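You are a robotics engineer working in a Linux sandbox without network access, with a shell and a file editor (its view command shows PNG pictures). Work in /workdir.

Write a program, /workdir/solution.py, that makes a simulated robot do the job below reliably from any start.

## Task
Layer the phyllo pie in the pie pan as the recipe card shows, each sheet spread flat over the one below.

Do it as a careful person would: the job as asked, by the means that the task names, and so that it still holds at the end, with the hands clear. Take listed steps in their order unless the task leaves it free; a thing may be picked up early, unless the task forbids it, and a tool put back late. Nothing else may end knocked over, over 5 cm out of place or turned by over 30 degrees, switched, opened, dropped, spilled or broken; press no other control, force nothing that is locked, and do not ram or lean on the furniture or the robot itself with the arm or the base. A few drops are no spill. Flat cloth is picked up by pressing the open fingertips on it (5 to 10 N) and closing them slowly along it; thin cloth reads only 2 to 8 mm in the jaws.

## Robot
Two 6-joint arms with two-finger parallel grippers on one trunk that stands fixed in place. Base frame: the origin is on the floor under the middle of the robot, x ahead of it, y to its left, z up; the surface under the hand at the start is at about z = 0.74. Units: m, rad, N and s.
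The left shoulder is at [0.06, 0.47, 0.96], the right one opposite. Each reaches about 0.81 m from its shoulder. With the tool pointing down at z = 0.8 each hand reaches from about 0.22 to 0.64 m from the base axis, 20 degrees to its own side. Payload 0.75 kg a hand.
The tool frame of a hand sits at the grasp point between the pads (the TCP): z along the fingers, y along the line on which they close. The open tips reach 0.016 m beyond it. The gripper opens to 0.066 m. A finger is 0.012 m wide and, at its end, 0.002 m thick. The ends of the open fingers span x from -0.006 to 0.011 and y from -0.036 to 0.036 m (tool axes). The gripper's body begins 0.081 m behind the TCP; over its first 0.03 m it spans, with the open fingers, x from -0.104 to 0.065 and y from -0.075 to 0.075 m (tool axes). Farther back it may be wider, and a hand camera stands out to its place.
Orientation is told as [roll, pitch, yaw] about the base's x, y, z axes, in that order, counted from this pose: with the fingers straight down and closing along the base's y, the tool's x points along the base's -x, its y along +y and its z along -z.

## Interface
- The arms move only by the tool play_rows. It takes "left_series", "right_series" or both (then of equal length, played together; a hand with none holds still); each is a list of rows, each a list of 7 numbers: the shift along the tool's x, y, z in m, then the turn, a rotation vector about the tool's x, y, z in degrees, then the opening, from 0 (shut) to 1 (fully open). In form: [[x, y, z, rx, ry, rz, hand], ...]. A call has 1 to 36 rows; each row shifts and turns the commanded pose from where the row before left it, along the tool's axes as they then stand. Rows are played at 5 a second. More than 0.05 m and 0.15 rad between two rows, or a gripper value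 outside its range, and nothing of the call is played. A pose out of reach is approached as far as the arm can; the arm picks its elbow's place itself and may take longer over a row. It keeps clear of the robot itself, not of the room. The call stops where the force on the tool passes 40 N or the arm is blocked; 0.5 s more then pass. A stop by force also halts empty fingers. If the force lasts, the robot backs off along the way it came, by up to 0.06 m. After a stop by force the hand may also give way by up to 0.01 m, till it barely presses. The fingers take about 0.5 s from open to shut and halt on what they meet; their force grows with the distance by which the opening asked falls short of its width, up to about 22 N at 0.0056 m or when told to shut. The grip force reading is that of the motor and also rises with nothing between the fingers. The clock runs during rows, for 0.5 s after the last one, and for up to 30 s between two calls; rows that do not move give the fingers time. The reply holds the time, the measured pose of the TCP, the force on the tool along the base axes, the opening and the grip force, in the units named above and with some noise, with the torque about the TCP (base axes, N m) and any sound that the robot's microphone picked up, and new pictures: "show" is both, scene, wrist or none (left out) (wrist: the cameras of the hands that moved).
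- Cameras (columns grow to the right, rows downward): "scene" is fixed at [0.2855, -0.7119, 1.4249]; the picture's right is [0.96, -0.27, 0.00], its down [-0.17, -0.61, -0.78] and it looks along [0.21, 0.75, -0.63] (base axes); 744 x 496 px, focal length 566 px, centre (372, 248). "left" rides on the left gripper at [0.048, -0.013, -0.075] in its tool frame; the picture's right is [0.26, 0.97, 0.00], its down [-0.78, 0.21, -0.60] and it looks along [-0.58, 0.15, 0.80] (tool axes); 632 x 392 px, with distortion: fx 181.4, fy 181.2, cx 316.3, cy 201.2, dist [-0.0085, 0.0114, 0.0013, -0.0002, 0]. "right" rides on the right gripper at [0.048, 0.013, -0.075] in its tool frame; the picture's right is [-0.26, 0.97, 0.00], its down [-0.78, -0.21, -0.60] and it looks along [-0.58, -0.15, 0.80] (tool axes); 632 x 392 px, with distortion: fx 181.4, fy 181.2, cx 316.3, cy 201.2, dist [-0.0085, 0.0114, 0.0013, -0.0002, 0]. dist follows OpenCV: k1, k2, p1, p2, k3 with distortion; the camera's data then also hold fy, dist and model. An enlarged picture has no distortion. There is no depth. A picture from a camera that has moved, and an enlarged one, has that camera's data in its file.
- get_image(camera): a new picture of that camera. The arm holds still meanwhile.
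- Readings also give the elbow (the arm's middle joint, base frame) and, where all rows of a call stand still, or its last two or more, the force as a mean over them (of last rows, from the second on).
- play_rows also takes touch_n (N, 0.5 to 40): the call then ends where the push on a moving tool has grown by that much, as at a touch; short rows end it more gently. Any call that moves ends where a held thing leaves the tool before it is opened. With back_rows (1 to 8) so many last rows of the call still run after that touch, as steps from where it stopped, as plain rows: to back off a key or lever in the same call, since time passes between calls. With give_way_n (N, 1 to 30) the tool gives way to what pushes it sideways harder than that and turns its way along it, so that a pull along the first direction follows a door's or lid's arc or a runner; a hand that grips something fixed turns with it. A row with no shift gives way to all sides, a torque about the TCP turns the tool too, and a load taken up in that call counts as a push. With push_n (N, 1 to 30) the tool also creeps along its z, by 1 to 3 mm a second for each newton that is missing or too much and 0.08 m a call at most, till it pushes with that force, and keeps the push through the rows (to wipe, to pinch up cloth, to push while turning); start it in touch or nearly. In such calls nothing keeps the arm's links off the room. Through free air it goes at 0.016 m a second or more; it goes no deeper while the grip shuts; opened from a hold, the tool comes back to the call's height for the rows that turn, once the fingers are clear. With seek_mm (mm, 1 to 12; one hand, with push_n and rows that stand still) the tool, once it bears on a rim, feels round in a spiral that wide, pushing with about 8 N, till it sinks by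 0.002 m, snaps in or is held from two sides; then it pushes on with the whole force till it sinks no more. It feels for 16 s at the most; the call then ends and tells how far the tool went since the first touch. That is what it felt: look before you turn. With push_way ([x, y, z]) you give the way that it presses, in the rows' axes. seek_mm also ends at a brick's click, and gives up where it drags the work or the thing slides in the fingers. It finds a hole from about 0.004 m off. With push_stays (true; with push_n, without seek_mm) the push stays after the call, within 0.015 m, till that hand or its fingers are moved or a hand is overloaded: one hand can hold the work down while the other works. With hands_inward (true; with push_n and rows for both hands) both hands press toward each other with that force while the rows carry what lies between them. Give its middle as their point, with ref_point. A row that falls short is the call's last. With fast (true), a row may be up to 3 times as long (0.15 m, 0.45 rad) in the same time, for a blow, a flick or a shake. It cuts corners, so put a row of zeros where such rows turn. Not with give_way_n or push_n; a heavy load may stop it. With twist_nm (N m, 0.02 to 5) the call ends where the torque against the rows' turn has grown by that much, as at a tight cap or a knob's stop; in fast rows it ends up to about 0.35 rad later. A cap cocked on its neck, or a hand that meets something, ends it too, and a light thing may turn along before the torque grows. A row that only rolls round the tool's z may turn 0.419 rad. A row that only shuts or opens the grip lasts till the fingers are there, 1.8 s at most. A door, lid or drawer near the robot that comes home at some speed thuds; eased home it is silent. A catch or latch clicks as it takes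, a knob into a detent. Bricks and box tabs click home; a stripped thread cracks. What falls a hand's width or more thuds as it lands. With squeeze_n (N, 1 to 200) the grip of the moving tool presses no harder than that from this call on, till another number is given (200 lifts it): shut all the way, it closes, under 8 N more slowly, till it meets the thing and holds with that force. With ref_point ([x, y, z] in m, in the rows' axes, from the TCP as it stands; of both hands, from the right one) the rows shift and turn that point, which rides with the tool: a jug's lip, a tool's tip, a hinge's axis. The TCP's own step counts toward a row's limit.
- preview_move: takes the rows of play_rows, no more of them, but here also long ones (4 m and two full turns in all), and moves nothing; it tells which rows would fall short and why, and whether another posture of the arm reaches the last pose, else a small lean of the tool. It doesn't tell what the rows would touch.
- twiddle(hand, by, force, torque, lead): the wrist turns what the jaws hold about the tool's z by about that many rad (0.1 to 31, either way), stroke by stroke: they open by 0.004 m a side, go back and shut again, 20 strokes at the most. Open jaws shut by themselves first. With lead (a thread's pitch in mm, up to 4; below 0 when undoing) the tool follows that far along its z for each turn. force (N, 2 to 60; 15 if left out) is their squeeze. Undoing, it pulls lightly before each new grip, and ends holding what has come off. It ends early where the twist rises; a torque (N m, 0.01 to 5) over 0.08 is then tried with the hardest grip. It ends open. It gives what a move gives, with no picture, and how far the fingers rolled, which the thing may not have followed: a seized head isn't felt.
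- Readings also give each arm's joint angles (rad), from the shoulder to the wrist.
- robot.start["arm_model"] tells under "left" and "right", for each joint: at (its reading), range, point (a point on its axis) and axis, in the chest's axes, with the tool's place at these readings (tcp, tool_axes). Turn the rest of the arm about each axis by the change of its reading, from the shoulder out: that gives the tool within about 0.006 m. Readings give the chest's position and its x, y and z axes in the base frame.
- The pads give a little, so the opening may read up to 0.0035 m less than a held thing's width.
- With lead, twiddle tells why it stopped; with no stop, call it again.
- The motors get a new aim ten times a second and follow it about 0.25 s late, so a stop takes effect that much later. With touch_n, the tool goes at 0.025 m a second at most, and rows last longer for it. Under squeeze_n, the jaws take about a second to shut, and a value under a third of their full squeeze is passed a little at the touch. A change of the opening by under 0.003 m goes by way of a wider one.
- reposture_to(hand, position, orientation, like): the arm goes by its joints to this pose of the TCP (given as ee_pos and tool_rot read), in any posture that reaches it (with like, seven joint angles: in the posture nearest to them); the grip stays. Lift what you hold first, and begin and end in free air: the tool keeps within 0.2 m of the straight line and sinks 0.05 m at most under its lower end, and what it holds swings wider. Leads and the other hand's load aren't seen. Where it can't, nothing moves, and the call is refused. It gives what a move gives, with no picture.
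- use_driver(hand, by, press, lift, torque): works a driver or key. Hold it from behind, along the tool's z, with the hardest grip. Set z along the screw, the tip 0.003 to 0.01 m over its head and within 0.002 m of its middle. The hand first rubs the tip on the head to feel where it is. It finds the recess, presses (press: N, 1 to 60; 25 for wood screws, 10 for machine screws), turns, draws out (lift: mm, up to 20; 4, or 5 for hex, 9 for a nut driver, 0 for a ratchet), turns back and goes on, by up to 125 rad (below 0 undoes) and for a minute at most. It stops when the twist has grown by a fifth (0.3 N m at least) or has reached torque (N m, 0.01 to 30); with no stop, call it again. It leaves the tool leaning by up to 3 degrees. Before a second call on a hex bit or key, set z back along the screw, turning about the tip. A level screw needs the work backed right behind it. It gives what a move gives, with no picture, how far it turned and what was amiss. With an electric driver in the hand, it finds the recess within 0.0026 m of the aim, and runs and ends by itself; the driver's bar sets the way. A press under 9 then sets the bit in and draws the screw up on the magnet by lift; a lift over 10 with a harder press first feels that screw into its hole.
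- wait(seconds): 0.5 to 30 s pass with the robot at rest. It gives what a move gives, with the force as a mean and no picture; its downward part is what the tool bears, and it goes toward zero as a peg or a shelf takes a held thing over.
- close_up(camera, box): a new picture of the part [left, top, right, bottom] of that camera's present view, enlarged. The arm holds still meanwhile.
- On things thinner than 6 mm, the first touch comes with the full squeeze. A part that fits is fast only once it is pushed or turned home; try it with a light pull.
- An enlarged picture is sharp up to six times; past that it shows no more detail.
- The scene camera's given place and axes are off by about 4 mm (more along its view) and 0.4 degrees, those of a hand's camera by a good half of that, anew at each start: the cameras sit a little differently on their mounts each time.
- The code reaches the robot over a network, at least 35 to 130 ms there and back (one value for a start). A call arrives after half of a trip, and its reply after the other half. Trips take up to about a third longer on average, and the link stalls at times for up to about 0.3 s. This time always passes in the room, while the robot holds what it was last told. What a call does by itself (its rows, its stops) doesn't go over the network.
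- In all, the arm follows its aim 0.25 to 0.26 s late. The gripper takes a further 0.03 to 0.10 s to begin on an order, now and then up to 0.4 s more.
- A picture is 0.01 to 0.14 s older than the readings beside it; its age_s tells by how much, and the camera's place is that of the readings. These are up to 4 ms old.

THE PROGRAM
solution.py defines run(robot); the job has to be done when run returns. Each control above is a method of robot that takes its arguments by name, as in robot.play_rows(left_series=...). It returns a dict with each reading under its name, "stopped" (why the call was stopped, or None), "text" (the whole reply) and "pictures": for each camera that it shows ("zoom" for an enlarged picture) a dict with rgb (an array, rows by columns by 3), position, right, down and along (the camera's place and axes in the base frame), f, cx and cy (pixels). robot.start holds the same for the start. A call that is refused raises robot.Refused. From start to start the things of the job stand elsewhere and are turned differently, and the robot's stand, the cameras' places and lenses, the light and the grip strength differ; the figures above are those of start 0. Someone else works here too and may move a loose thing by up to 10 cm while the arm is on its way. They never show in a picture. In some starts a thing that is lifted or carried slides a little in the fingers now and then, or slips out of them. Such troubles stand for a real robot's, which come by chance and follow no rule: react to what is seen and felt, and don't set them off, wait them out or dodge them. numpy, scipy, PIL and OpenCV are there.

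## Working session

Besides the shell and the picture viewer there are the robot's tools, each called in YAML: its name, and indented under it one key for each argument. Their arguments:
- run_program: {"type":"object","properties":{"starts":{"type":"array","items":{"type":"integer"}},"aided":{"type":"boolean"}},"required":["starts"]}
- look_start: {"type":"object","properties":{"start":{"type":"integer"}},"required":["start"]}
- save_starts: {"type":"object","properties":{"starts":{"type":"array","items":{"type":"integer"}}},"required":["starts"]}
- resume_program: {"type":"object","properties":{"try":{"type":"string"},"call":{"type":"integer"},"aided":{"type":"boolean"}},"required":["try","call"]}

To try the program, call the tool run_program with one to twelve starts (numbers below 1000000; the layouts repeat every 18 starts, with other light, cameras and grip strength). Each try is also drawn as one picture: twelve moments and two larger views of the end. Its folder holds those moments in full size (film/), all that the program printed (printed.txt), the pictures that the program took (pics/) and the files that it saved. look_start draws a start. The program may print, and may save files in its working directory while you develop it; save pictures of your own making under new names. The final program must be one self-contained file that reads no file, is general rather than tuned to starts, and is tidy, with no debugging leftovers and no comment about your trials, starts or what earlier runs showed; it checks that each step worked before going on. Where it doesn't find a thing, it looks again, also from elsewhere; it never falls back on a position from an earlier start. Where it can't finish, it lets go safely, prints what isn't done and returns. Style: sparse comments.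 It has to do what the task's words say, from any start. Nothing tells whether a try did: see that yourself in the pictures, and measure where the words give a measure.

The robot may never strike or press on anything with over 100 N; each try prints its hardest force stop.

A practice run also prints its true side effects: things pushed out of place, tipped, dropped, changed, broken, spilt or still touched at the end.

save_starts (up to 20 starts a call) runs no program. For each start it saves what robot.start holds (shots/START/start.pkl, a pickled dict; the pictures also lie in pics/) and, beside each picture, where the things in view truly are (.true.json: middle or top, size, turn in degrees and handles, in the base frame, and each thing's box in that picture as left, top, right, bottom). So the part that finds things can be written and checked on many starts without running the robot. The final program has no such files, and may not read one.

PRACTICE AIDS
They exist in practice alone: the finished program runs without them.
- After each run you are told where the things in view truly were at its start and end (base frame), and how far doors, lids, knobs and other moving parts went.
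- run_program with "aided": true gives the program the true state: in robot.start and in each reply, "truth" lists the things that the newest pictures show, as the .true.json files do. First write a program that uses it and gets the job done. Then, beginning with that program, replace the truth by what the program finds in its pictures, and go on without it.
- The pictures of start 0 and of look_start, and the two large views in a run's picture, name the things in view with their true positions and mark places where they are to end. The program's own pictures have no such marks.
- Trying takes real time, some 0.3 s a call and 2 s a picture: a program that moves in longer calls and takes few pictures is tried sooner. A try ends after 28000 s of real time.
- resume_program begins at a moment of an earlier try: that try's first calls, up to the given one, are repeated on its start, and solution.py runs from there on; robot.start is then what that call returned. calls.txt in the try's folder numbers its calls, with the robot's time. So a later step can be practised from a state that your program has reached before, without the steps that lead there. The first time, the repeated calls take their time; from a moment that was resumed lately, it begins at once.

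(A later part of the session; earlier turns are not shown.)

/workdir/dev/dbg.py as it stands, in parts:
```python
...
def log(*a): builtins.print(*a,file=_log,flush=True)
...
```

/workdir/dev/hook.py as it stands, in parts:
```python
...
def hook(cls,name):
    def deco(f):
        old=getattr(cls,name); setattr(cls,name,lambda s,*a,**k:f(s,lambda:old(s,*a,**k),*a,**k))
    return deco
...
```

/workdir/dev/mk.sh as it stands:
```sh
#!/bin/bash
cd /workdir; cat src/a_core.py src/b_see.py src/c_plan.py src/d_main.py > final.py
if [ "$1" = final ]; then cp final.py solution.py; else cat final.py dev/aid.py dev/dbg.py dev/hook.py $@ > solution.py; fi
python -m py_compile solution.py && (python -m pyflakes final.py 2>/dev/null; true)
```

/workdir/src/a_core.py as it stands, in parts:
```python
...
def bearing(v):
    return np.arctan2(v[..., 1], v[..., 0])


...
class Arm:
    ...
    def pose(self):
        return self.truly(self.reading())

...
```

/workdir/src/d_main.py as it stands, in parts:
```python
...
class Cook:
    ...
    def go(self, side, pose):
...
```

run_program:
  starts: [212,213,214,215,216,217,218,219,220,221,222,223]

```text
start 212: the program ran to its end; ended at 252 s after 142 calls; force stops 0; side effects: none; picture: runs/072_start212/film.png
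truly, at the start (base frame, m): half phyllo sheet middle [0.446, -0.266, 0.77], its own corners [[0.336, -0.164, 0.763], [0.317, -0.341, 0.763], [0.557, -0.368, 0.77], [0.577, -0.191, 0.77]], 100% lying open; half phyllo sheet middle [0.45, -0.231, 0.77], its own corners [[0.34, -0.13, 0.762], [0.321, -0.306, 0.763], [0.561, -0.333, 0.771], [0.58, -0.156, 0.77]], 100% lying open; half phyllo sheet middle [0.454, -0.196, 0.77], its own corners [[0.344, -0.095, 0.762], [0.324, -0.272, 0.764], [0.565, -0.298, 0.771], [0.584, -0.121, 0.77]], 100% lying open; butter pat middle [0.394, 0.444, 0.745], turned 80.0 degrees; butter pat middle [0.581, 0.396, 0.753], turned 77.0 degrees; feta slice middle [0.667, 0.373, 0.752], turned 24.0 degrees; feta slice middle [0.436, 0.303, 0.75], turned -120.0 degrees; pie pan middle [0.509, 0.073, 0.752], turned -98.0 degrees; filling board middle [0.56, 0.367, 0.744], turned -81.0 degrees; dough board middle [0.47, -0.233, 0.755], turned -96.0 degrees
truly, at the end (base frame, m): half phyllo sheet middle [0.513, 0.08, 0.757], its own corners [[0.4, 0.173, 0.778], [0.387, 0.0, 0.755], [0.627, -0.017, 0.748], [0.639, 0.16, 0.749]], 100% lying open; half phyllo sheet middle [0.511, 0.08, 0.75], its own corners [[0.404, 0.178, 0.755], [0.383, 0.004, 0.755], [0.622, -0.02, 0.749], [0.639, 0.157, 0.748]], 100% lying open; half phyllo sheet middle [0.514, 0.082, 0.745], its own corners [[0.399, 0.177, 0.748], [0.387, 0.001, 0.744], [0.63, -0.013, 0.744], [0.639, 0.163, 0.75]], 100% lying open; pie pan middle [0.509, 0.073, 0.752], turned -98.0 degrees
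The pie is layered.

start 213: the program ran to its end; ended at 260 s after 143 calls; force stops 0; side effects: none; picture: runs/072_start213/film.png
truly, at the start (base frame, m): half phyllo sheet middle [0.429, -0.299, 0.77], its own corners [[0.291, -0.24, 0.763], [0.333, -0.413, 0.763], [0.568, -0.357, 0.77], [0.527, -0.184, 0.77]], 100% lying open; half phyllo sheet middle [0.421, -0.265, 0.77], its own corners [[0.284, -0.206, 0.762], [0.325, -0.379, 0.763], [0.56, -0.323, 0.771], [0.518, -0.15, 0.77]], 100% lying open; half phyllo sheet middle [0.413, -0.231, 0.77], its own corners [[0.275, -0.172, 0.762], [0.316, -0.345, 0.764], [0.552, -0.289, 0.771], [0.51, -0.116, 0.77]], 100% lying open; butter pat middle [0.603, 0.35, 0.751], turned 75.0 degrees; butter pat middle [0.306, 0.343, 0.745], turned -123.0 degrees; feta slice middle [0.408, 0.363, 0.753], turned 157.0 degrees; feta slice middle [0.528, 0.264, 0.753], turned 94.0 degrees; pie pan middle [0.444, 0.072, 0.752], turned -94.0 degrees; dough board middle [0.441, -0.26, 0.755], turned -77.0 degrees; filling board middle [0.489, 0.357, 0.744], turned -115.0 degrees
truly, at the end (base frame, m): half phyllo sheet middle [0.443, 0.078, 0.758], its own corners [[0.34, 0.16, 0.796], [0.315, 0.001, 0.753], [0.555, -0.021, 0.747], [0.569, 0.156, 0.745]], 100% lying open; half phyllo sheet middle [0.44, 0.069, 0.75], its own corners [[0.335, 0.171, 0.769], [0.307, 0.001, 0.748], [0.543, -0.037, 0.744], [0.572, 0.138, 0.747]], 100% lying open; half phyllo sheet middle [0.458, 0.075, 0.745], its own corners [[0.341, 0.163, 0.762], [0.334, -0.01, 0.744], [0.577, -0.018, 0.748], [0.582, 0.16, 0.744]], 100% lying open; pie pan middle [0.444, 0.072, 0.752], turned -94.0 degrees
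The pie is layered.

start 214: the program ran to its end; ended at 268 s after 145 calls; force stops 0; side effects: none; picture: runs/072_start214/film.png
truly, at the start (base frame, m): half phyllo sheet middle [0.414, -0.272, 0.77], its own corners [[0.293, -0.184, 0.763], [0.294, -0.362, 0.763], [0.536, -0.361, 0.77], [0.535, -0.183, 0.77]], 100% lying open; half phyllo sheet middle [0.414, -0.237, 0.77], its own corners [[0.294, -0.149, 0.762], [0.294, -0.327, 0.763], [0.536, -0.326, 0.771], [0.535, -0.148, 0.77]], 100% lying open; half phyllo sheet middle [0.414, -0.202, 0.77], its own corners [[0.293, -0.114, 0.762], [0.294, -0.292, 0.764], [0.535, -0.291, 0.771], [0.535, -0.113, 0.77]], 100% lying open; butter pat middle [0.307, 0.503, 0.745], turned -55.0 degrees; butter pat middle [0.599, 0.248, 0.745], turned 128.0 degrees; feta slice middle [0.449, 0.488, 0.751], turned -121.0 degrees; feta slice middle [0.312, 0.26, 0.75], turned -107.0 degrees; pie pan middle [0.483, 0.081, 0.752], turned -88.0 degrees; dough board middle [0.434, -0.237, 0.755], turned -90.0 degrees; filling board middle [0.45, 0.37, 0.744], turned -90.0 degrees; recipe card middle [0.745, 0.089, 0.873], turned -90.0 degrees
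truly, at the end (base frame, m): half phyllo sheet middle [0.492, 0.091, 0.754], its own corners [[0.363, 0.166, 0.759], [0.382, -0.009, 0.746], [0.622, 0.017, 0.744], [0.6, 0.192, 0.749]], 100% lying open; half phyllo sheet middle [0.484, 0.079, 0.748], its own corners [[0.371, 0.169, 0.763], [0.359, -0.002, 0.745], [0.599, -0.017, 0.753], [0.608, 0.159, 0.744]], 100% lying open; half phyllo sheet middle [0.479, 0.058, 0.746], its own corners [[0.371, 0.161, 0.746], [0.347, -0.014, 0.746], [0.587, -0.034, 0.775], [0.611, 0.13, 0.746]], 100% lying open; pie pan middle [0.483, 0.081, 0.752], turned -88.0 degrees
The pie is layered.

start 215: the program ran to its end; ended at 251 s after 142 calls; force stops 0; side effects: none; picture: runs/072_start215/film.png
truly, at the start (base frame, m): half phyllo sheet middle [0.418, -0.413, 0.77], its own corners [[0.307, -0.313, 0.763], [0.289, -0.49, 0.763], [0.53, -0.514, 0.77], [0.548, -0.337, 0.77]], 100% lying open; half phyllo sheet middle [0.422, -0.379, 0.77], its own corners [[0.311, -0.278, 0.762], [0.293, -0.455, 0.763], [0.533, -0.48, 0.771], [0.551, -0.302, 0.77]], 100% lying open; half phyllo sheet middle [0.425, -0.344, 0.77], its own corners [[0.315, -0.243, 0.762], [0.296, -0.42, 0.764], [0.537, -0.445, 0.771], [0.555, -0.268, 0.77]], 100% lying open; butter pat middle [0.504, 0.109, 0.749], turned 24.0 degrees; butter pat middle [0.353, 0.167, 0.745], turned -41.0 degrees; feta slice middle [0.483, 0.372, 0.75], turned 106.0 degrees; feta slice middle [0.616, 0.34, 0.75], turned -137.0 degrees; pie pan middle [0.412, -0.073, 0.752], turned -96.0 degrees; dough board middle [0.442, -0.381, 0.755], turned -96.0 degrees; recipe card middle [0.774, -0.138, 0.873], turned -77.0 degrees; filling board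 middle [0.519, 0.228, 0.744], turned -103.0 degrees
truly, at the end (base frame, m): half phyllo sheet middle [0.421, -0.066, 0.754], its own corners [[0.297, 0.018, 0.756], [0.305, -0.158, 0.745], [0.545, -0.15, 0.751], [0.535, 0.023, 0.759]], 100% lying open; half phyllo sheet middle [0.418, -0.085, 0.748], its own corners [[0.309, 0.016, 0.755], [0.29, -0.16, 0.745], [0.526, -0.188, 0.751], [0.548, -0.011, 0.744]], 100% lying open; half phyllo sheet middle [0.417, -0.081, 0.744], its own corners [[0.307, 0.019, 0.755], [0.286, -0.156, 0.744], [0.527, -0.183, 0.744], [0.548, -0.006, 0.744]], 100% lying open; pie pan middle [0.412, -0.073, 0.752], turned -96.0 degrees
The pie is layered.

start 216: the program ran to its end; ended at 255 s after 146 calls; force stops 0; side effects: none; picture: runs/072_start216/film.png
truly, at the start (base frame, m): half phyllo sheet middle [0.427, -0.329, 0.77], its own corners [[0.341, -0.206, 0.763], [0.284, -0.375, 0.763], [0.514, -0.452, 0.77], [0.57, -0.283, 0.77]], 100% lying open; half phyllo sheet middle [0.438, -0.296, 0.77], its own corners [[0.352, -0.173, 0.762], [0.295, -0.342, 0.763], [0.525, -0.419, 0.771], [0.581, -0.25, 0.77]], 100% lying open; half phyllo sheet middle [0.449, -0.263, 0.77], its own corners [[0.363, -0.14, 0.762], [0.306, -0.309, 0.764], [0.536, -0.385, 0.771], [0.592, -0.217, 0.77]], 100% lying open; butter pat middle [0.549, 0.219, 0.753], turned -139.0 degrees; butter pat middle [0.591, 0.323, 0.749], turned 65.0 degrees; feta slice middle [0.331, 0.189, 0.745], turned 46.0 degrees; feta slice middle [0.307, 0.293, 0.745], turned -49.0 degrees; pie pan middle [0.462, -0.002, 0.752], turned -89.0 degrees; dough board middle [0.457, -0.302, 0.755], turned -109.0 degrees; filling board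 middle [0.48, 0.272, 0.744], turned -65.0 degrees
truly, at the end (base frame, m): half phyllo sheet middle [0.464, -0.005, 0.755], its own corners [[0.341, 0.079, 0.762], [0.347, -0.096, 0.745], [0.587, -0.09, 0.744], [0.58, 0.086, 0.744]], 100% lying open; half phyllo sheet middle [0.454, -0.014, 0.748], its own corners [[0.343, 0.083, 0.757], [0.328, -0.093, 0.744], [0.565, -0.109, 0.76], [0.579, 0.065, 0.745]], 100% lying open; half phyllo sheet middle [0.463, -0.013, 0.744], its own corners [[0.345, 0.079, 0.752], [0.338, -0.098, 0.744], [0.581, -0.106, 0.744], [0.586, 0.072, 0.744]], 100% lying open; pie pan middle [0.462, -0.002, 0.752], turned -89.0 degrees
The pie is layered.

start 217: the program ran to its end; ended at 275 s after 158 calls; force stops 0; side effects: none; picture: runs/072_start217/film.png
truly, at the start (base frame, m): half phyllo sheet middle [0.375, -0.255, 0.77], its own corners [[0.277, -0.142, 0.763], [0.238, -0.315, 0.763], [0.474, -0.368, 0.77], [0.513, -0.195, 0.77]], 100% lying open; half phyllo sheet middle [0.382, -0.221, 0.77], its own corners [[0.285, -0.108, 0.762], [0.245, -0.281, 0.763], [0.482, -0.334, 0.771], [0.52, -0.16, 0.77]], 100% lying open; half phyllo sheet middle [0.39, -0.187, 0.77], its own corners [[0.292, -0.074, 0.762], [0.253, -0.247, 0.764], [0.489, -0.3, 0.771], [0.528, -0.126, 0.77]], 100% lying open; butter pat middle [0.505, 0.252, 0.745], turned -68.0 degrees; butter pat middle [0.461, 0.521, 0.75], turned -143.0 degrees; feta slice middle [0.348, 0.401, 0.753], turned 136.0 degrees; feta slice middle [0.341, 0.512, 0.753], turned 45.0 degrees; pie pan middle [0.414, 0.084, 0.752], turned -95.0 degrees; filling board middle [0.377, 0.413, 0.744], turned -94.0 degrees; dough board middle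 [0.402, -0.225, 0.755], turned -103.0 degrees
truly, at the end (base frame, m): half phyllo sheet middle [0.417, 0.087, 0.755], its own corners [[0.303, 0.184, 0.762], [0.29, 0.008, 0.753], [0.53, -0.01, 0.744], [0.543, 0.166, 0.744]], 100% lying open; half phyllo sheet middle [0.412, 0.085, 0.748], its own corners [[0.301, 0.181, 0.761], [0.285, 0.007, 0.746], [0.523, -0.014, 0.745], [0.539, 0.163, 0.744]], 100% lying open; half phyllo sheet middle [0.419, 0.075, 0.744], its own corners [[0.314, 0.178, 0.757], [0.285, 0.007, 0.744], [0.525, -0.031, 0.746], [0.552, 0.144, 0.744]], 100% lying open; pie pan middle [0.414, 0.084, 0.752], turned -95.0 degrees
The pie is layered.

start 218: the program ran to its end; ended at 269 s after 167 calls; force stops 0; side effects: none; picture: runs/072_start218/film.png
truly, at the start (base frame, m): half phyllo sheet middle [0.453, -0.386, 0.77], its own corners [[0.371, -0.26, 0.763], [0.309, -0.427, 0.763], [0.535, -0.512, 0.77], [0.598, -0.345, 0.77]], 100% lying open; half phyllo sheet middle [0.465, -0.353, 0.77], its own corners [[0.384, -0.228, 0.762], [0.321, -0.394, 0.763], [0.548, -0.479, 0.771], [0.61, -0.312, 0.77]], 100% lying open; half phyllo sheet middle [0.477, -0.32, 0.77], its own corners [[0.396, -0.195, 0.762], [0.333, -0.361, 0.764], [0.56, -0.446, 0.771], [0.622, -0.28, 0.77]], 100% lying open; butter pat middle [0.304, 0.285, 0.745], turned 121.0 degrees; butter pat middle [0.556, 0.135, 0.753], turned 13.0 degrees; feta slice middle [0.357, 0.146, 0.751], turned -82.0 degrees; feta slice middle [0.428, 0.342, 0.75], turned -125.0 degrees; pie pan middle [0.455, -0.034, 0.752], turned -90.0 degrees; filling board middle [0.489, 0.208, 0.744], turned -97.0 degrees; dough board middle [0.484, -0.36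, 0.755], turned -111.0 degrees
truly, at the end (base frame, m): half phyllo sheet middle [0.453, -0.385, 0.77], its own corners [[0.371, -0.26, 0.762], [0.309, -0.427, 0.763], [0.536, -0.511, 0.77], [0.598, -0.344, 0.77]], 100% lying open; half phyllo sheet middle [0.458, -0.042, 0.749], its own corners [[0.345, 0.055, 0.749], [0.332, -0.121, 0.745], [0.569, -0.14, 0.744], [0.583, 0.037, 0.745]], 100% lying open; half phyllo sheet middle [0.465, -0.033, 0.744], its own corners [[0.343, 0.052, 0.744], [0.346, -0.125, 0.744], [0.589, -0.12, 0.744], [0.585, 0.058, 0.744]], 100% lying open; feta slice middle [0.357, 0.146, 0.751], turned -82.0 degrees; feta slice middle [0.394, -0.034, 0.75], turned -179.0 degrees; pie pan middle [0.455, -0.034, 0.752], turned -90.0 degrees
Stopped: cannot bring the feta into the pan. Not done: feta, sheet.

start 219: the program ran to its end; ended at 259 s after 143 calls; force stops 0; side effects: none; picture: runs/072_start219/film.png
truly, at the start (base frame, m): half phyllo sheet middle [0.518, -0.382, 0.77], its own corners [[0.376, -0.333, 0.763], [0.429, -0.503, 0.763], [0.66, -0.431, 0.77], [0.607, -0.261, 0.77]], 100% lying open; half phyllo sheet middle [0.507, -0.349, 0.77], its own corners [[0.366, -0.299, 0.762], [0.418, -0.469, 0.763], [0.65, -0.398, 0.771], [0.597, -0.228, 0.77]], 100% lying open; half phyllo sheet middle [0.497, -0.315, 0.77], its own corners [[0.356, -0.266, 0.762], [0.408, -0.436, 0.764], [0.639, -0.364, 0.771], [0.586, -0.194, 0.77]], 100% lying open; butter pat middle [0.624, 0.325, 0.753], turned 116.0 degrees; butter pat middle [0.519, 0.26, 0.753], turned 132.0 degrees; feta slice middle [0.625, 0.246, 0.753], turned 126.0 degrees; feta slice middle [0.361, 0.304, 0.745], turned -155.0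 degrees; pie pan middle [0.516, -0.031, 0.752], turned -88.0 degrees; filling board middle [0.553, 0.241, 0.744], turned -85.0 degrees; dough board middle [0.526, -0.343, 0.755], turned -73.0 degrees
truly, at the end (base frame, m): half phyllo sheet middle [0.516, -0.035, 0.755], its own corners [[0.397, 0.043, 0.778], [0.398, -0.127, 0.745], [0.64, -0.119, 0.745], [0.633, 0.057, 0.744]], 100% lying open; half phyllo sheet middle [0.518, -0.042, 0.748], its own corners [[0.402, 0.045, 0.757], [0.399, -0.13, 0.745], [0.636, -0.132, 0.746], [0.637, 0.046, 0.745]], 100% lying open; half phyllo sheet middle [0.531, -0.037, 0.744], its own corners [[0.407, 0.048, 0.747], [0.412, -0.13, 0.744], [0.655, -0.122, 0.744], [0.65, 0.056, 0.744]], 100% lying open; pie pan middle [0.516, -0.031, 0.752], turned -88.0 degrees
The pie is layered.

start 220: the program ran to its end; ended at 248 s after 142 calls; force stops 0; side effects: none; picture: runs/072_start220/film.png
truly, at the start (base frame, m): half phyllo sheet middle [0.448, -0.257, 0.77], its own corners [[0.317, -0.183, 0.763], [0.34, -0.36, 0.763], [0.58, -0.33, 0.77], [0.557, -0.153, 0.77]], 100% lying open; half phyllo sheet middle [0.443, -0.222, 0.77], its own corners [[0.313, -0.149, 0.762], [0.335, -0.325, 0.763], [0.575, -0.295, 0.771], [0.553, -0.118, 0.77]], 100% lying open; half phyllo sheet middle [0.439, -0.187, 0.77], its own corners [[0.309, -0.114, 0.762], [0.331, -0.291, 0.764], [0.571, -0.26, 0.771], [0.548, -0.084, 0.77]], 100% lying open; butter pat middle [0.503, 0.251, 0.753], turned 78.0 degrees; butter pat middle [0.529, 0.297, 0.753], turned 130.0 degrees; feta slice middle [0.575, 0.424, 0.753], turned 29.0 degrees; feta slice middle [0.314, 0.314, 0.745], turned 118.0 degrees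; pie pan middle [0.451, 0.083, 0.752], turned -92.0 degrees; dough board middle [0.463, -0.219, 0.755], turned -83.0 degrees; filling board middle [0.486, 0.369, 0.744], turned -123.0 degrees; recipe card middle [0.781, 0.095, 0.873], turned -92.0 degrees
truly, at the end (base frame, m): half phyllo sheet middle [0.46, 0.091, 0.754], its own corners [[0.338, 0.174, 0.757], [0.344, -0.002, 0.745], [0.583, 0.006, 0.744], [0.577, 0.183, 0.748]], 100% lying open; half phyllo sheet middle [0.457, 0.088, 0.748], its own corners [[0.342, 0.178, 0.758], [0.338, 0.002, 0.745], [0.572, -0.004, 0.744], [0.578, 0.174, 0.746]], 100% lying open; half phyllo sheet middle [0.453, 0.094, 0.744], its own corners [[0.331, 0.18, 0.751], [0.333, 0.003, 0.744], [0.576, 0.007, 0.744], [0.573, 0.185, 0.748]], 100% lying open; pie pan middle [0.451, 0.083, 0.752], turned -92.0 degrees
The pie is layered.

start 221: the program ran to its end; ended at 284 s after 161 calls; force stops 0; side effects: none; picture: runs/072_start221/film.png
truly, at the start (base frame, m): half phyllo sheet middle [0.387, -0.363, 0.77], its own corners [[0.263, -0.279, 0.763], [0.27, -0.457, 0.763], [0.512, -0.447, 0.77], [0.504, -0.269, 0.77]], 100% lying open; half phyllo sheet middle [0.385, -0.328, 0.77], its own corners [[0.262, -0.245, 0.762], [0.269, -0.422, 0.763], [0.51, -0.412, 0.771], [0.503, -0.234, 0.77]], 100% lying open; half phyllo sheet middle [0.384, -0.293, 0.77], its own corners [[0.26, -0.21, 0.762], [0.267, -0.387, 0.764], [0.509, -0.377, 0.771], [0.501, -0.199, 0.77]], 100% lying open; butter pat middle [0.285, 0.137, 0.745], turned -105.0 degrees; butter pat middle [0.583, 0.34, 0.753], turned -33.0 degrees; feta slice middle [0.321, 0.291, 0.745], turned -64.0 degrees; feta slice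 middle [0.578, 0.145, 0.753], turned -166.0 degrees; pie pan middle [0.472, -0.052, 0.752], turned -90.0 degrees; dough board middle [0.405, -0.327, 0.755], turned -88.0 degrees; filling board middle [0.511, 0.243, 0.744], turned -91.0 degrees
truly, at the end (base frame, m): half phyllo sheet middle [0.479, -0.043, 0.756], its own corners [[0.357, 0.039, 0.767], [0.365, -0.137, 0.75], [0.604, -0.124, 0.746], [0.589, 0.053, 0.745]], 100% lying open; half phyllo sheet middle [0.481, -0.044, 0.749], its own corners [[0.359, 0.034, 0.763], [0.368, -0.14, 0.751], [0.606, -0.126, 0.745], [0.596, 0.052, 0.744]], 100% lying open; half phyllo sheet middle [0.487, -0.055, 0.744], its own corners [[0.37, 0.039, 0.749], [0.361, -0.138, 0.744], [0.604, -0.15, 0.744], [0.612, 0.028, 0.749]], 100% lying open; pie pan middle [0.472, -0.052, 0.752], turned -90.0 degrees
The pie is layered.

start 222: the program ran to its end; ended at 250 s after 142 calls; force stops 0; side effects: none; picture: runs/072_start222/film.png
truly, at the start (base frame, m): half phyllo sheet middle [0.429, -0.298, 0.77], its own corners [[0.354, -0.169, 0.763], [0.284, -0.333, 0.763], [0.506, -0.428, 0.77], [0.576, -0.264, 0.77]], 100% lying open; half phyllo sheet middle [0.443, -0.266, 0.77], its own corners [[0.368, -0.137, 0.762], [0.297, -0.301, 0.763], [0.52, -0.396, 0.771], [0.59, -0.232, 0.77]], 100% lying open; half phyllo sheet middle [0.457, -0.234, 0.77], its own corners [[0.381, -0.105, 0.762], [0.311, -0.268, 0.764], [0.533, -0.364, 0.771], [0.603, -0.2, 0.77]], 100% lying open; butter pat middle [0.442, 0.459, 0.745], turned -168.0 degrees; butter pat middle [0.336, 0.234, 0.745], turned -144.0 degrees; feta slice middle [0.513, 0.338, 0.753], turned 178.0 degrees; feta slice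 middle [0.306, 0.332, 0.745], turned -75.0 degrees; pie pan middle [0.418, 0.052, 0.752], turned -89.0 degrees; filling board middle [0.511, 0.304, 0.744], turned -94.0 degrees; dough board middle [0.461, -0.274, 0.755], turned -113.0 degrees; recipe card middle [0.77, 0.14, 0.873], turned -90.0 degrees
truly, at the end (base frame, m): half phyllo sheet middle [0.412, 0.043, 0.757], its own corners [[0.302, 0.137, 0.779], [0.286, -0.032, 0.752], [0.523, -0.055, 0.763], [0.54, 0.119, 0.744]], 100% lying open; half phyllo sheet middle [0.407, 0.044, 0.75], its own corners [[0.297, 0.143, 0.759], [0.279, -0.031, 0.754], [0.515, -0.055, 0.76], [0.536, 0.118, 0.744]], 100% lying open; half phyllo sheet middle [0.411, 0.054, 0.744], its own corners [[0.288, 0.14, 0.746], [0.291, -0.037, 0.744], [0.534, -0.033, 0.744], [0.531, 0.145, 0.744]], 100% lying open; pie pan middle [0.418, 0.052, 0.752], turned -89.0 degrees
The pie is layered.

start 223: the program ran to its end; ended at 278 s after 160 calls; force stops 0; side effects: none; picture: runs/072_start223/film.png
truly, at the start (base frame, m): half phyllo sheet middle [0.467, -0.316, 0.77], its own corners [[0.326, -0.266, 0.763], [0.378, -0.436, 0.763], [0.609, -0.366, 0.77], [0.558, -0.196, 0.77]], 100% lying open; half phyllo sheet middle [0.457, -0.283, 0.77], its own corners [[0.317, -0.232, 0.762], [0.367, -0.403, 0.763], [0.599, -0.333, 0.771], [0.548, -0.163, 0.77]], 100% lying open; half phyllo sheet middle [0.447, -0.249, 0.77], its own corners [[0.306, -0.199, 0.762], [0.357, -0.369, 0.764], [0.589, -0.299, 0.771], [0.538, -0.129, 0.77]], 100% lying open; butter pat middle [0.365, 0.248, 0.745], turned 52.0 degrees; butter pat middle [0.49, 0.256, 0.753], turned -131.0 degrees; feta slice middle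 [0.443, 0.485, 0.745], turned 97.0 degrees; feta slice middle [0.648, 0.344, 0.75], turned -1.0 degrees; pie pan middle [0.434, 0.039, 0.752], turned -84.0 degrees; filling board middle [0.524, 0.347, 0.744], turned -82.0 degrees; dough board middle [0.476, -0.277, 0.755], turned -73.0 degrees
truly, at the end (base frame, m): half phyllo sheet middle [0.429, 0.047, 0.755], its own corners [[0.299, 0.11, 0.776], [0.327, -0.062, 0.745], [0.562, -0.019, 0.745], [0.531, 0.154, 0.752]], 100% lying open; half phyllo sheet middle [0.434, 0.048, 0.748], its own corners [[0.305, 0.108, 0.767], [0.338, -0.064, 0.745], [0.567, -0.014, 0.745], [0.531, 0.157, 0.754]], 100% lying open; half phyllo sheet middle [0.437, 0.046, 0.745], its own corners [[0.305, 0.106, 0.764], [0.335, -0.065, 0.744], [0.574, -0.018, 0.744], [0.539, 0.157, 0.744]], 100% lying open; pie pan middle [0.434, 0.039, 0.752], turned -84.0 degrees
The pie is layered.
```

```bash
cd /workdir; ls runs/072_start218/pics | grep png | tail -42 | tr '\n' ' '; echo; tail -62 runs/072_start218/calls.txt | cut -c1-110
```

```text
035_right.png 039_left.png 041_left.png 056_left.png 057_right.png 061_left.png 063_left.png 078_left.png 079_right.png 080_left.png 081_right.png 085_right.png 087_right.png 093_left.png 105_left.png 106_right.png 107_left.png 108_right.png 112_left.png 114_left.png 127_left.png 128_right.png 132_left.png 134_left.png 141_left.png 142_right.png 145_left.png 147_left.png 154_left.png 155_right.png 159_left.png 161_left.png 168_left.png 169_right.png 172_left.png 174_left.png 181_left.png 182_right.png 185_left.png 187_left.png 194_left.png 195_right.png 
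106 180.6 s get_image
107 182.3 s play_rows
108 182.4 s get_image
109 183.8 s play_rows
110 184.8 s reposture_to
111 185.6 s play_rows
112 187.7 s reposture_to
113 192.3 s play_rows
114 192.4 s get_image
115 192.5 s get_image
116 196.5 s reposture_to
117 198.3 s play_rows
118 198.3 s get_image
119 200.0 s play_rows
120 200.1 s get_image
121 201.6 s play_rows
122 202.9 s reposture_to
123 203.7 s play_rows
124 205.6 s reposture_to
125 210.4 s play_rows
126 210.5 s get_image
127 210.6 s get_image
128 214.2 s reposture_to
129 216.0 s play_rows
130 216.1 s get_image
131 217.9 s play_rows
132 218.0 s get_image
133 219.4 s play_rows
134 220.7 s reposture_to
135 221.4 s play_rows
136 223.5 s reposture_to
137 228.3 s play_rows
138 228.3 s get_image
139 228.4 s get_image
140 232.6 s reposture_to
141 234.4 s play_rows
142 234.4 s get_image
143 236.2 s play_rows
144 236.2 s get_image
145 237.8 s play_rows
146 239.1 s reposture_to
147 239.9 s play_rows
148 242.0 s reposture_to
149 246.6 s play_rows
150 246.7 s get_image
151 246.8 s get_image
152 250.3 s reposture_to
153 252.1 s play_rows
154 252.2 s get_image
155 253.9 s play_rows
156 254.0 s get_image
157 255.5 s play_rows
158 256.4 s reposture_to
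159 257.2 s play_rows
160 259.4 s reposture_to
161 264.2 s play_rows
162 264.3 s get_image
163 264.4 s get_image
164 266.9 s reposture_to
165 267.6 s play_rows
166 268.6 s reposture_to
167 269.4 s play_rows
```

View /workdir/runs/072_start218/film.png

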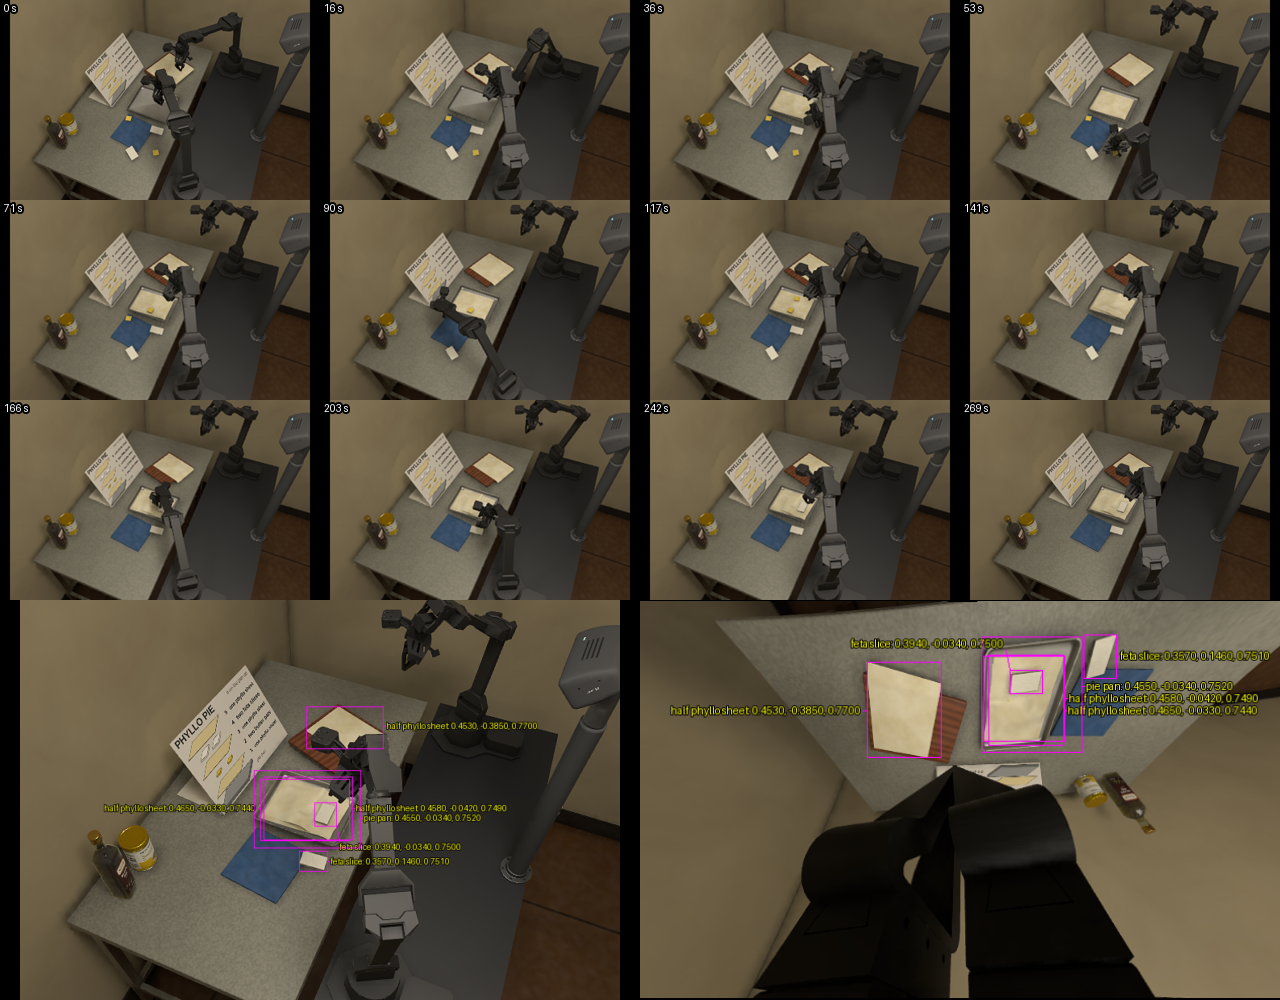

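```bash
cd /workdir && python - <<'E'
import cv2,numpy as np
I=[cv2.imread('runs/072_start218/pics/%03d_left.png'%n) for n in(132,134,145,147)]
cv2.imwrite('/tmp/m.png',np.vstack([np.hstack(I[:2]),np.hstack(I[2:])]))
E
cat > dev/why.py <<'E'

_bg=best_grip
def best_grip(item,others,pan,board,goal,keep=None):
    g=_bg(item,others,pan,board,goal,keep)
    if keep is not None: log('    grip',item.kind,'c%.0f'%g.cost,item.pose.round(3).tolist(),'pitch %.0f az %.0f'%(np.degrees(np.arcsin(-g.take[1][2,2])),np.degrees(bearing(g.take[1][:,1]))-90))
    return g
_near=filling_near
@hook(Cook,'spot')
def _(s,go,view,fillings,reaches):
    r=go(); log('    spot',fillings[0].kind,'OK' if r else 'NONE',r and 'sup %.2f'%r[0].support); return r
E
dev/mk.sh dev/why.py
```

```text
(no output)
```

View /tmp/m.png

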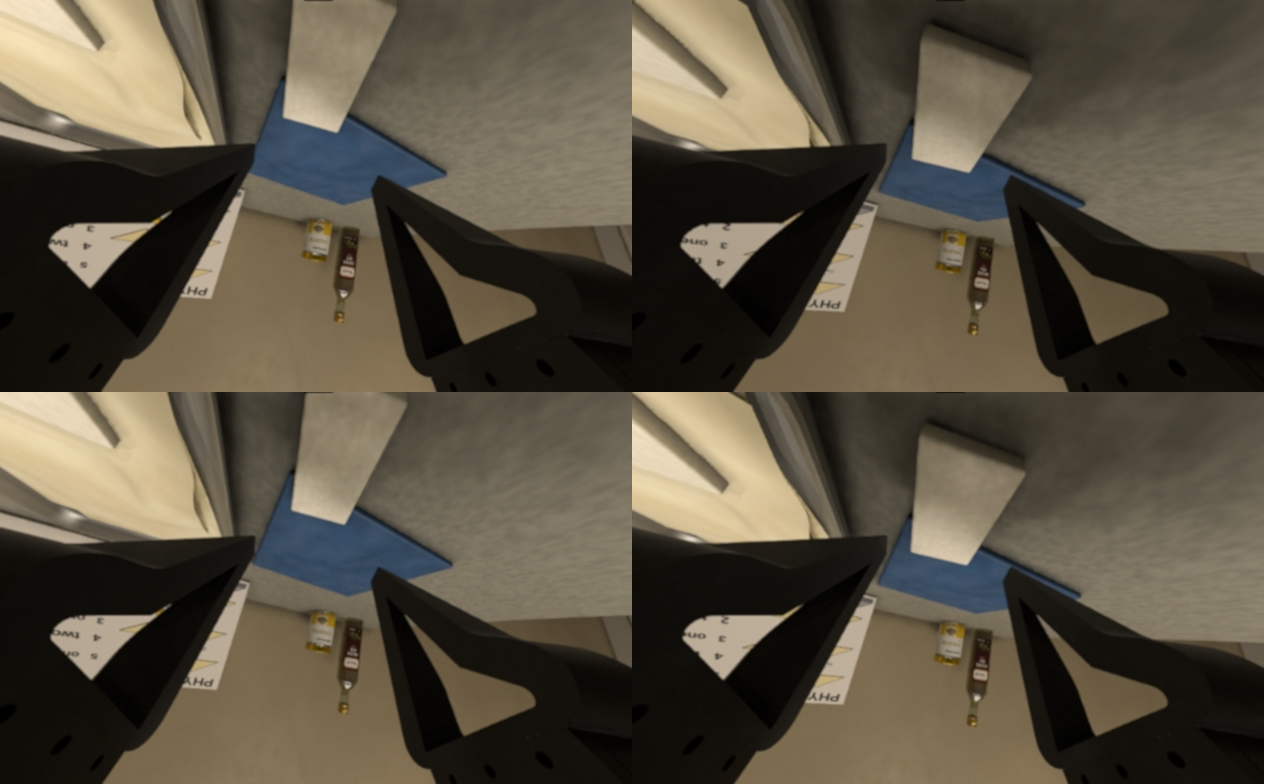

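run_program:
  starts: [218]
  aided: true

```text
start 218: the program ran to its end; ended at 272 s after 167 calls; force stops 0; side effects: none; picture: runs/073_start218/film.png
truly, at the start (base frame, m): half phyllo sheet middle [0.453, -0.386, 0.77], its own corners [[0.371, -0.26, 0.763], [0.309, -0.427, 0.763], [0.535, -0.512, 0.77], [0.598, -0.345, 0.77]], 100% lying open; half phyllo sheet middle [0.465, -0.353, 0.77], its own corners [[0.384, -0.228, 0.762], [0.321, -0.394, 0.763], [0.548, -0.479, 0.771], [0.61, -0.312, 0.77]], 100% lying open; half phyllo sheet middle [0.477, -0.32, 0.77], its own corners [[0.396, -0.195, 0.762], [0.333, -0.361, 0.764], [0.56, -0.446, 0.771], [0.622, -0.28, 0.77]], 100% lying open; butter pat middle [0.304, 0.285, 0.745], turned 121.0 degrees; butter pat middle [0.556, 0.135, 0.753], turned 13.0 degrees; feta slice middle [0.357, 0.146, 0.751], turned -82.0 degrees; feta slice middle [0.428, 0.342, 0.75], turned -125.0 degrees; pie pan middle [0.455, -0.034, 0.752], turned -90.0 degrees; filling board middle [0.489, 0.208, 0.744], turned -97.0 degrees; dough board middle [0.484, -0.36, 0.755], turned -111.0 degrees
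truly, at the end (base frame, m): half phyllo sheet middle [0.453, -0.385, 0.77], its own corners [[0.371, -0.26, 0.762], [0.309, -0.427, 0.763], [0.536, -0.51, 0.77], [0.598, -0.343, 0.77]], 100% lying open; half phyllo sheet middle [0.452, -0.043, 0.752], its own corners [[0.345, 0.057, 0.756], [0.323, -0.119, 0.748], [0.563, -0.141, 0.747], [0.579, 0.035, 0.758]], 100% lying open; half phyllo sheet middle [0.466, -0.036, 0.744], its own corners [[0.344, 0.052, 0.746], [0.345, -0.126, 0.744], [0.588, -0.124, 0.744], [0.586, 0.054, 0.744]], 100% lying open; feta slice middle [0.357, 0.146, 0.751], turned -82.0 degrees; feta slice middle [0.394, -0.031, 0.75], turned -180.0 degrees; pie pan middle [0.455, -0.034, 0.752], turned -90.0 degrees
Stopped: cannot bring the feta into the pan. Not done: feta, sheet.
```

```bash
cd /workdir && cut -c1-170 runs/073*/log.txt; dev/mk.sh final
```

```text
room pan 10,4,-1 board ? mat ?
sheet r+1 c  7 s-3,42 g-10,35 e8,40 sw-1 w1.3-1.3 => open 1.00 short 0 mid 7,-1 yaw -3 z [2 0 0 0] f1.07
    spot butter OK sup 0.51
    grip butter c-3 [0.305, 0.285, 0.529] pitch 80 az -60
    spot butter OK sup 0.76
    grip butter c-3 [0.304, 0.285, 0.53] pitch 80 az -60
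butter t0 c-3 pitch 80 w 32.3 => PUT [ 0 55  5] t0 y0
    spot butter OK sup 0.80
    grip butter c-2 [0.559, 0.137, 0.21] pitch 60 az -78
    spot butter OK sup 0.84
    grip butter c-2 [0.559, 0.136, 0.214] pitch 60 az -78
butter t0 c-2 pitch 60 w 33.1 => PUT [  2 -49   5] t0 y-75
sheet r+1 c  6 s-22,38 g-10,35 e8,40 sw2 w1.7-1.7 => open 1.00 short -5 mid -2,-8 yaw -6 z [13  3  9  8] f1.15
    spot feta OK sup 0.79
    grip feta c-3 [0.433, 0.347, -0.607] pitch 79 az -35
    spot feta OK sup 0.89
    grip feta c-3 [0.434, 0.347, -0.608] pitch 79 az -35
feta t7 c-3 pitch 79 w 40.9 => PUT [-61   3   6] t1 y-90
    spot feta OK sup 0.74
    grip feta c-1 [0.359, 0.146, 0.138] pitch 52 az 8
   look f OK sup 0.32 err -13,-17,2 pan 5,0,-0 rest [ 0.1 -0.   0.4] [ 0  2 -2]
    spot feta OK sup 0.32
    grip feta c95 [0.344, 0.129, -1.397] pitch 52 az -62
feta t7 MISSED w 66.0
  OUTLOOK 1
    spot feta OK sup 0.88
    grip feta c-1 [0.359, 0.147, 0.14] pitch 52 az 8
   look f OK sup 0.37 err -13,-18,1 pan 4,0,-0 rest [ 0.  -0.1  0.4] [ 1  2 -3]
    spot feta OK sup 0.37
    grip feta c97 [0.344, 0.128, -1.416] pitch 52 az -63
feta t7 MISSED w 66.4
  OUTLOOK 2
    spot feta OK sup 0.80
    grip feta c-1 [0.359, 0.147, 0.142] pitch 52 az 8
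   look f OK sup 0.40 err -13,-18,-0 pan 4,0,-0 rest [ 0.  -0.1  0.4] [ 1  2 -3]
    spot feta OK sup 0.40
    grip feta c96 [0.344, 0.128, -1.436] pitch 59 az 80
feta t7 MISSED w 65.9
  OUTLOOK 3
    spot feta OK sup 0.82
    grip feta c-1 [0.359, 0.147, 0.142] pitch 52 az 8
   look f OK sup 0.35 err -12,-17,2 pan 3,1,-1 rest [ 0.  -0.1  0.4] [ 1  2 -2]
    spot feta OK sup 0.35
    grip feta c96 [0.345, 0.129, -1.402] pitch 52 az -62
feta t7 MISSED w 66.2
    spot feta OK sup 0.82
    grip feta c-1 [0.359, 0.147, 0.142] pitch 52 az 8
   look f OK sup 0.42 err -11,-17,2 pan 4,0,-1 rest [ 0.  -0.1  0.4] [ 1  2 -3]
    spot feta OK sup 0.42
    grip feta c95 [0.346, 0.129, -1.395] pitch 52 az -62
feta t7 MISSED w 66.4
  OUTLOOK 1
Stopped: cannot bring the feta into the pan. Not done: feta, sheet.
end t 272 1.00 11,-2 0 | 1.00 -3,-8 -5 | 1.00 -2,-351 -20
```

```bash
cd /workdir; cat dev/ds.py | head -30; ls runs/073_start218 | head; ls dev/*.py | tr '\n' ' '; grep -ln "filling_near\|\.spot(" dev/*.py; grep -n "class Tap" -A32 dev/dbg.py | cut -c1-220
```

```text
import pickle,cv2,numpy as np,glob
def data(run):
    f=open(glob.glob(f'/workdir/runs/{run}*/data.pkl')[0] if not run.endswith('pkl') else run,'rb'); out=[]
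    while True:
        try: d=pickle.load(f)
        except EOFError: break
        d['pic']['rgb']=cv2.imdecode(d['pic']['rgb'],1); out.append(d)
    return out
def sheet(ims,cols,W=460,out='/tmp/m.png'):
    ims=[cv2.resize(i,(W,int(W*i.shape[0]/i.shape[1])),interpolation=cv2.INTER_AREA) for i in ims]; H=max(i.shape[0] for i in ims)
    ims=[np.pad(i,((0,H-i.shape[0]),(0,0),(0,0))) for i in ims]+[np.zeros((H,W,3),np.uint8)]*(-len(ims)%cols)
    cv2.imwrite(out,np.vstack([np.hstack(ims[i:i+cols]) for i in range(0,len(ims),cols)])[...,::-1])
def lab(im,t): im=im.copy(); cv2.putText(im,t,(4,im.shape[0]-8),0,0.7,(0,255,0),2); return im
if __name__=='__main__':
    import sys,re
    ims=[lab(d['pic']['rgb'],'%s %s %s'%(r[-2:],d['tag'],d['cam'][0])) for r in sys.argv[3:] for d in data(r) if re.search(sys.argv[2],d['tag']+' '+d['cam'])]
    print(len(ims)); sheet(ims,int(sys.argv[1]),1840//int(sys.argv[1]))
calls.txt
data.pkl
drag.pkl
film
film.png
log.txt
pics
printed.txt
rows.txt
solution.py
dev/aid.py dev/c_plan_024.py dev/case.py dev/d10.py dev/d11.py dev/d12.py dev/d13.py dev/d2.py dev/d3.py dev/d4.py dev/d5.py dev/d6.py dev/d7.py dev/d8.py dev/d9.py dev/dbg.py dev/dr.py dev/drop.py dev/ds.py dev/dump.py dev/e1.py dev/e10.py dev/e11.py dev/e12.py dev/e13.py dev/e14.py dev/e15.py dev/e16.py dev/e2.py dev/e3.py dev/e4.py dev/e5.py dev/e6.py dev/e7.py dev/e8.py dev/e9.py dev/ed.py dev/f1.py dev/f2.py dev/fine.py dev/fit1.py dev/g1.py dev/g2.py dev/g3.py dev/g4.py dev/g5.py dev/gain.py dev/h1.py dev/h2.py dev/h3.py dev/h4.py dev/h5.py dev/h6.py dev/h7.py dev/hook.py dev/lab.py dev/lay.py dev/lib0.py dev/lib1.py dev/lib2.py dev/lib3.py dev/m1.py dev/mkcase.py dev/mkres.py dev/mont.py dev/off.py dev/one.py dev/ortho.py dev/ov.py dev/p1.py dev/p10.py dev/p11.py dev/p2.py dev/p20.py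 dev/p21.py dev/p22.py dev/p3.py dev/p4.py dev/p5.py dev/p6.py dev/p7.py dev/p8.py dev/p9.py dev/q1.py dev/q10.py dev/q11.py dev/q12.py dev/q13.py dev/q14.py dev/q15.py dev/q16.py dev/q17.py dev/q2.py dev/q3.py dev/q4.py dev/q5.py dev/q6.py dev/q7.py dev/q8.py dev/q9.py dev/r1.py dev/r2.py dev/res.py dev/res2.py dev/res3.py dev/res4.py dev/s1.py dev/s2.py dev/s3.py dev/shove.py dev/sim.py dev/snap.py dev/t1.py dev/t10.py dev/t11.py dev/t12.py dev/t13.py dev/t14.py dev/t15.py dev/t16.py dev/t17.py dev/t18.py dev/t19.py dev/t2.py dev/t20.py dev/t21.py dev/t22.py dev/t23.py dev/t24.py dev/t25.py dev/t3.py dev/t4.py dev/t5.py dev/t6.py dev/t7.py dev/t8.py dev/t9.py dev/truth.py dev/unused.py dev/v.py dev/v1.py dev/v2.py dev/why.py dev/h4.py
dev/h5.py
dev/r1.py
dev/s1.py
dev/s2.py
dev/why.py
8:class Tap:
9-    def __init__(s,r):
10-        s.r=r; s.recent=[]; s.start=r.start; s.Refused=r.Refused; s.tag='start'; s.n=0; s.T=[]; s.f=open('data.pkl','wb'); s.keep(r.start); s.last=r.start
11-    def keep(s,rep):
12-        if rep.get('pictures'):
13-            s.T=rep.get('truth',[]); s.recent=s.recent[-3:]+[s.T]
14-            for k,c in rep['pictures'].items():
15-                pickle.dump(dict(tag=s.tag,cam=k,n=s.n,pic={**c,'rgb':cv2.imencode('.png',c['rgb'])[1]},truth=s.T,read={a:b for a,b in s.last.items() if a not in('pictures','truth','text')} if s.n else {a:b for a,b in
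16-    def __getattr__(s,k):
17-        def f(**kw):
18-            s.n+=1; rep=getattr(s.r,k)(**kw)
19-            if 'left_ee_pos' in rep: s.last=rep
20-            s.keep(rep)
21-            ex=[l for l in rep.get('text','').split('\n') if l and not l.startswith(('left_','right_','chest','clock','left joints','right joints','pictures','truth','stops so far'))]
22-            if k in('play_rows','reposture_to') and (rep.get('stopped') or ex and 'as was asked' not in ex[0]): log('   MSG',s.n,s.tag,(str(rep.get('stopped') or '')+' '+' | '.join(ex))[:170])
23-            if k=='play_rows':
24-                h='left' if 'left_series' in kw else 'right'
25-                builtins.print(s.n,s.tag,h[0],len(kw[h+'_series']),'t%.1f'%rep['clock'],'p',(np.array(rep[h+'_ee_pos'])*1e3).round().astype(int),'F',np.round(rep[h+'_ft_force']).astype(int),'w %.1f gf %.1f'%(rep[h+'_w
26-            return rep
27-        return f
28-def showk(t,pan):
29-    K=local(pan,np.array(t['own_corners']))-0.744*UP; d=K[3]-K[0]+K[2]-K[1]
30-    e=min(norm(K[i]-K[j])*1e3-n for i,j,n in ((0,1,178),(2,3,178),(0,3,242),(1,2,242),(0,2,300),(1,3,300)))
31-    return 'open %.2f short %d mid %d,%d yaw %d z %s'%(t['lies_open'],e,*(K.mean(0)[:2]*1e3).round(),round(np.degrees(np.arctan2(d[1],d[0]))),(K[:,2]*1e3).round().astype(int))
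```

```bash
cd /workdir && cat dev/h4.py; echo ------; cat dev/h5.py; ls /tmp/*.pkl | tr '\n' ' '; ls -d runs/0[5-7]*/data.pkl | cut -c6-8 | uniq -c | tr '\n' ' '
```

```text
exec(open('/workdir/dev/h2.py').read().split("for c in C:")[0])
ims=[]; kind=sys.argv[4]
for c in C:
    if c['run'][9:]+'_'+c['tag'][:2] not in sys.argv[5:]: continue
    d,(val,off,white),g=c['D'][0],c['cal'][0],G[0]
    k=g/white[1] if g else 1; d['pic']['rgb']=gain(d['pic']['rgb'],k); a=FakeArm(d['cam'],d['read']); a.white=white*k; a.offsets.value=a.offsets.guess=off; v=View(d['pic'],a); v.value=v.guess=val
    room=[Shape(k,p) for k,p in zip(('board','mat','pan'),c['room'])]
    F=find_fillings(v,kind,room[1],room[::2]); Belief().fit([v],F+room[1:2],(4,3)); print([(f.pose[:2]*1e3,round(float(f.support),2),round(filling_near(v,f,0.02)[0],2)) for f in F])
    ims.append(overlay(v,F,2)[0:500,200:1000])
mont(ims,2,700)
------
exec(open('/workdir/dev/g4.py').read().split("if __name__")[0])
L={'butter':[],'feta':[]}
for c,V,pan in cases(sys.argv[1]):
    room=[Shape(k,p) for k,p in zip(('board','mat','pan'),c['room'])]; T=c['D'][0]['truth']
    for kind in L:
        rough=search(patch_score,V[:1],kind,TABLE+0.013,(0.48,0.3),0.38,0.004,rad((0,45,90,135)),room[::2])
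        for f in filter(None,(filling_near(V[0],Shape(kind,p,room[1]),0.025) for _,p in rough[:8])):
            L[kind].append((any(norm(f[1][:2]-t['centre'][:2])<0.03 for t in things(T,kind) if 'centre' in t),round(f[0],2),c['run'][9:]))
for k,v in L.items(): print(k,'true',sorted(x[1:] for x in v if x[0])[:8],'false',sorted(x[1:] for x in v if not x[0])[-8:])
/tmp/grips.pkl /tmp/ortho_025_start36.pkl /tmp/ortho_025_start37.pkl /tmp/ortho_025_start38.pkl /tmp/ortho_025_start39.pkl /tmp/ortho_025_start40.pkl /tmp/ortho_025_start41.pkl /tmp/ortho_025_start42.pkl /tmp/ortho_025_start43.pkl /tmp/ortho_025_start44.pkl /tmp/ortho_025_start45.pkl /tmp/ortho_025_start47.pkl /tmp/ortho_025_start48.pkl /tmp/p0.pkl /tmp/p1.pkl /tmp/p1_042.pkl /tmp/p1_051.pkl /tmp/p2.pkl /tmp/p3.pkl /tmp/q11.pkl /tmp/q5.pkl /tmp/q6.pkl /tmp/q6_old.pkl /tmp/r0.pkl /tmp/r1.pkl /tmp/r2.pkl /tmp/r3.pkl /tmp/s3.pkl /tmp/sv_038.pkl /tmp/sv_039.pkl /tmp/sv_042.pkl /tmp/sv_043.pkl /tmp/sv_first.pkl /tmp/t22.pkl       8 051       8 052       1 053       1 054       1 055       1 056      10 057       1 058       1 059       1 061       1 062       1 063       1 064       1 065       1 066       1 067       1 068       1 069      12 070      12 071       1 073 
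```

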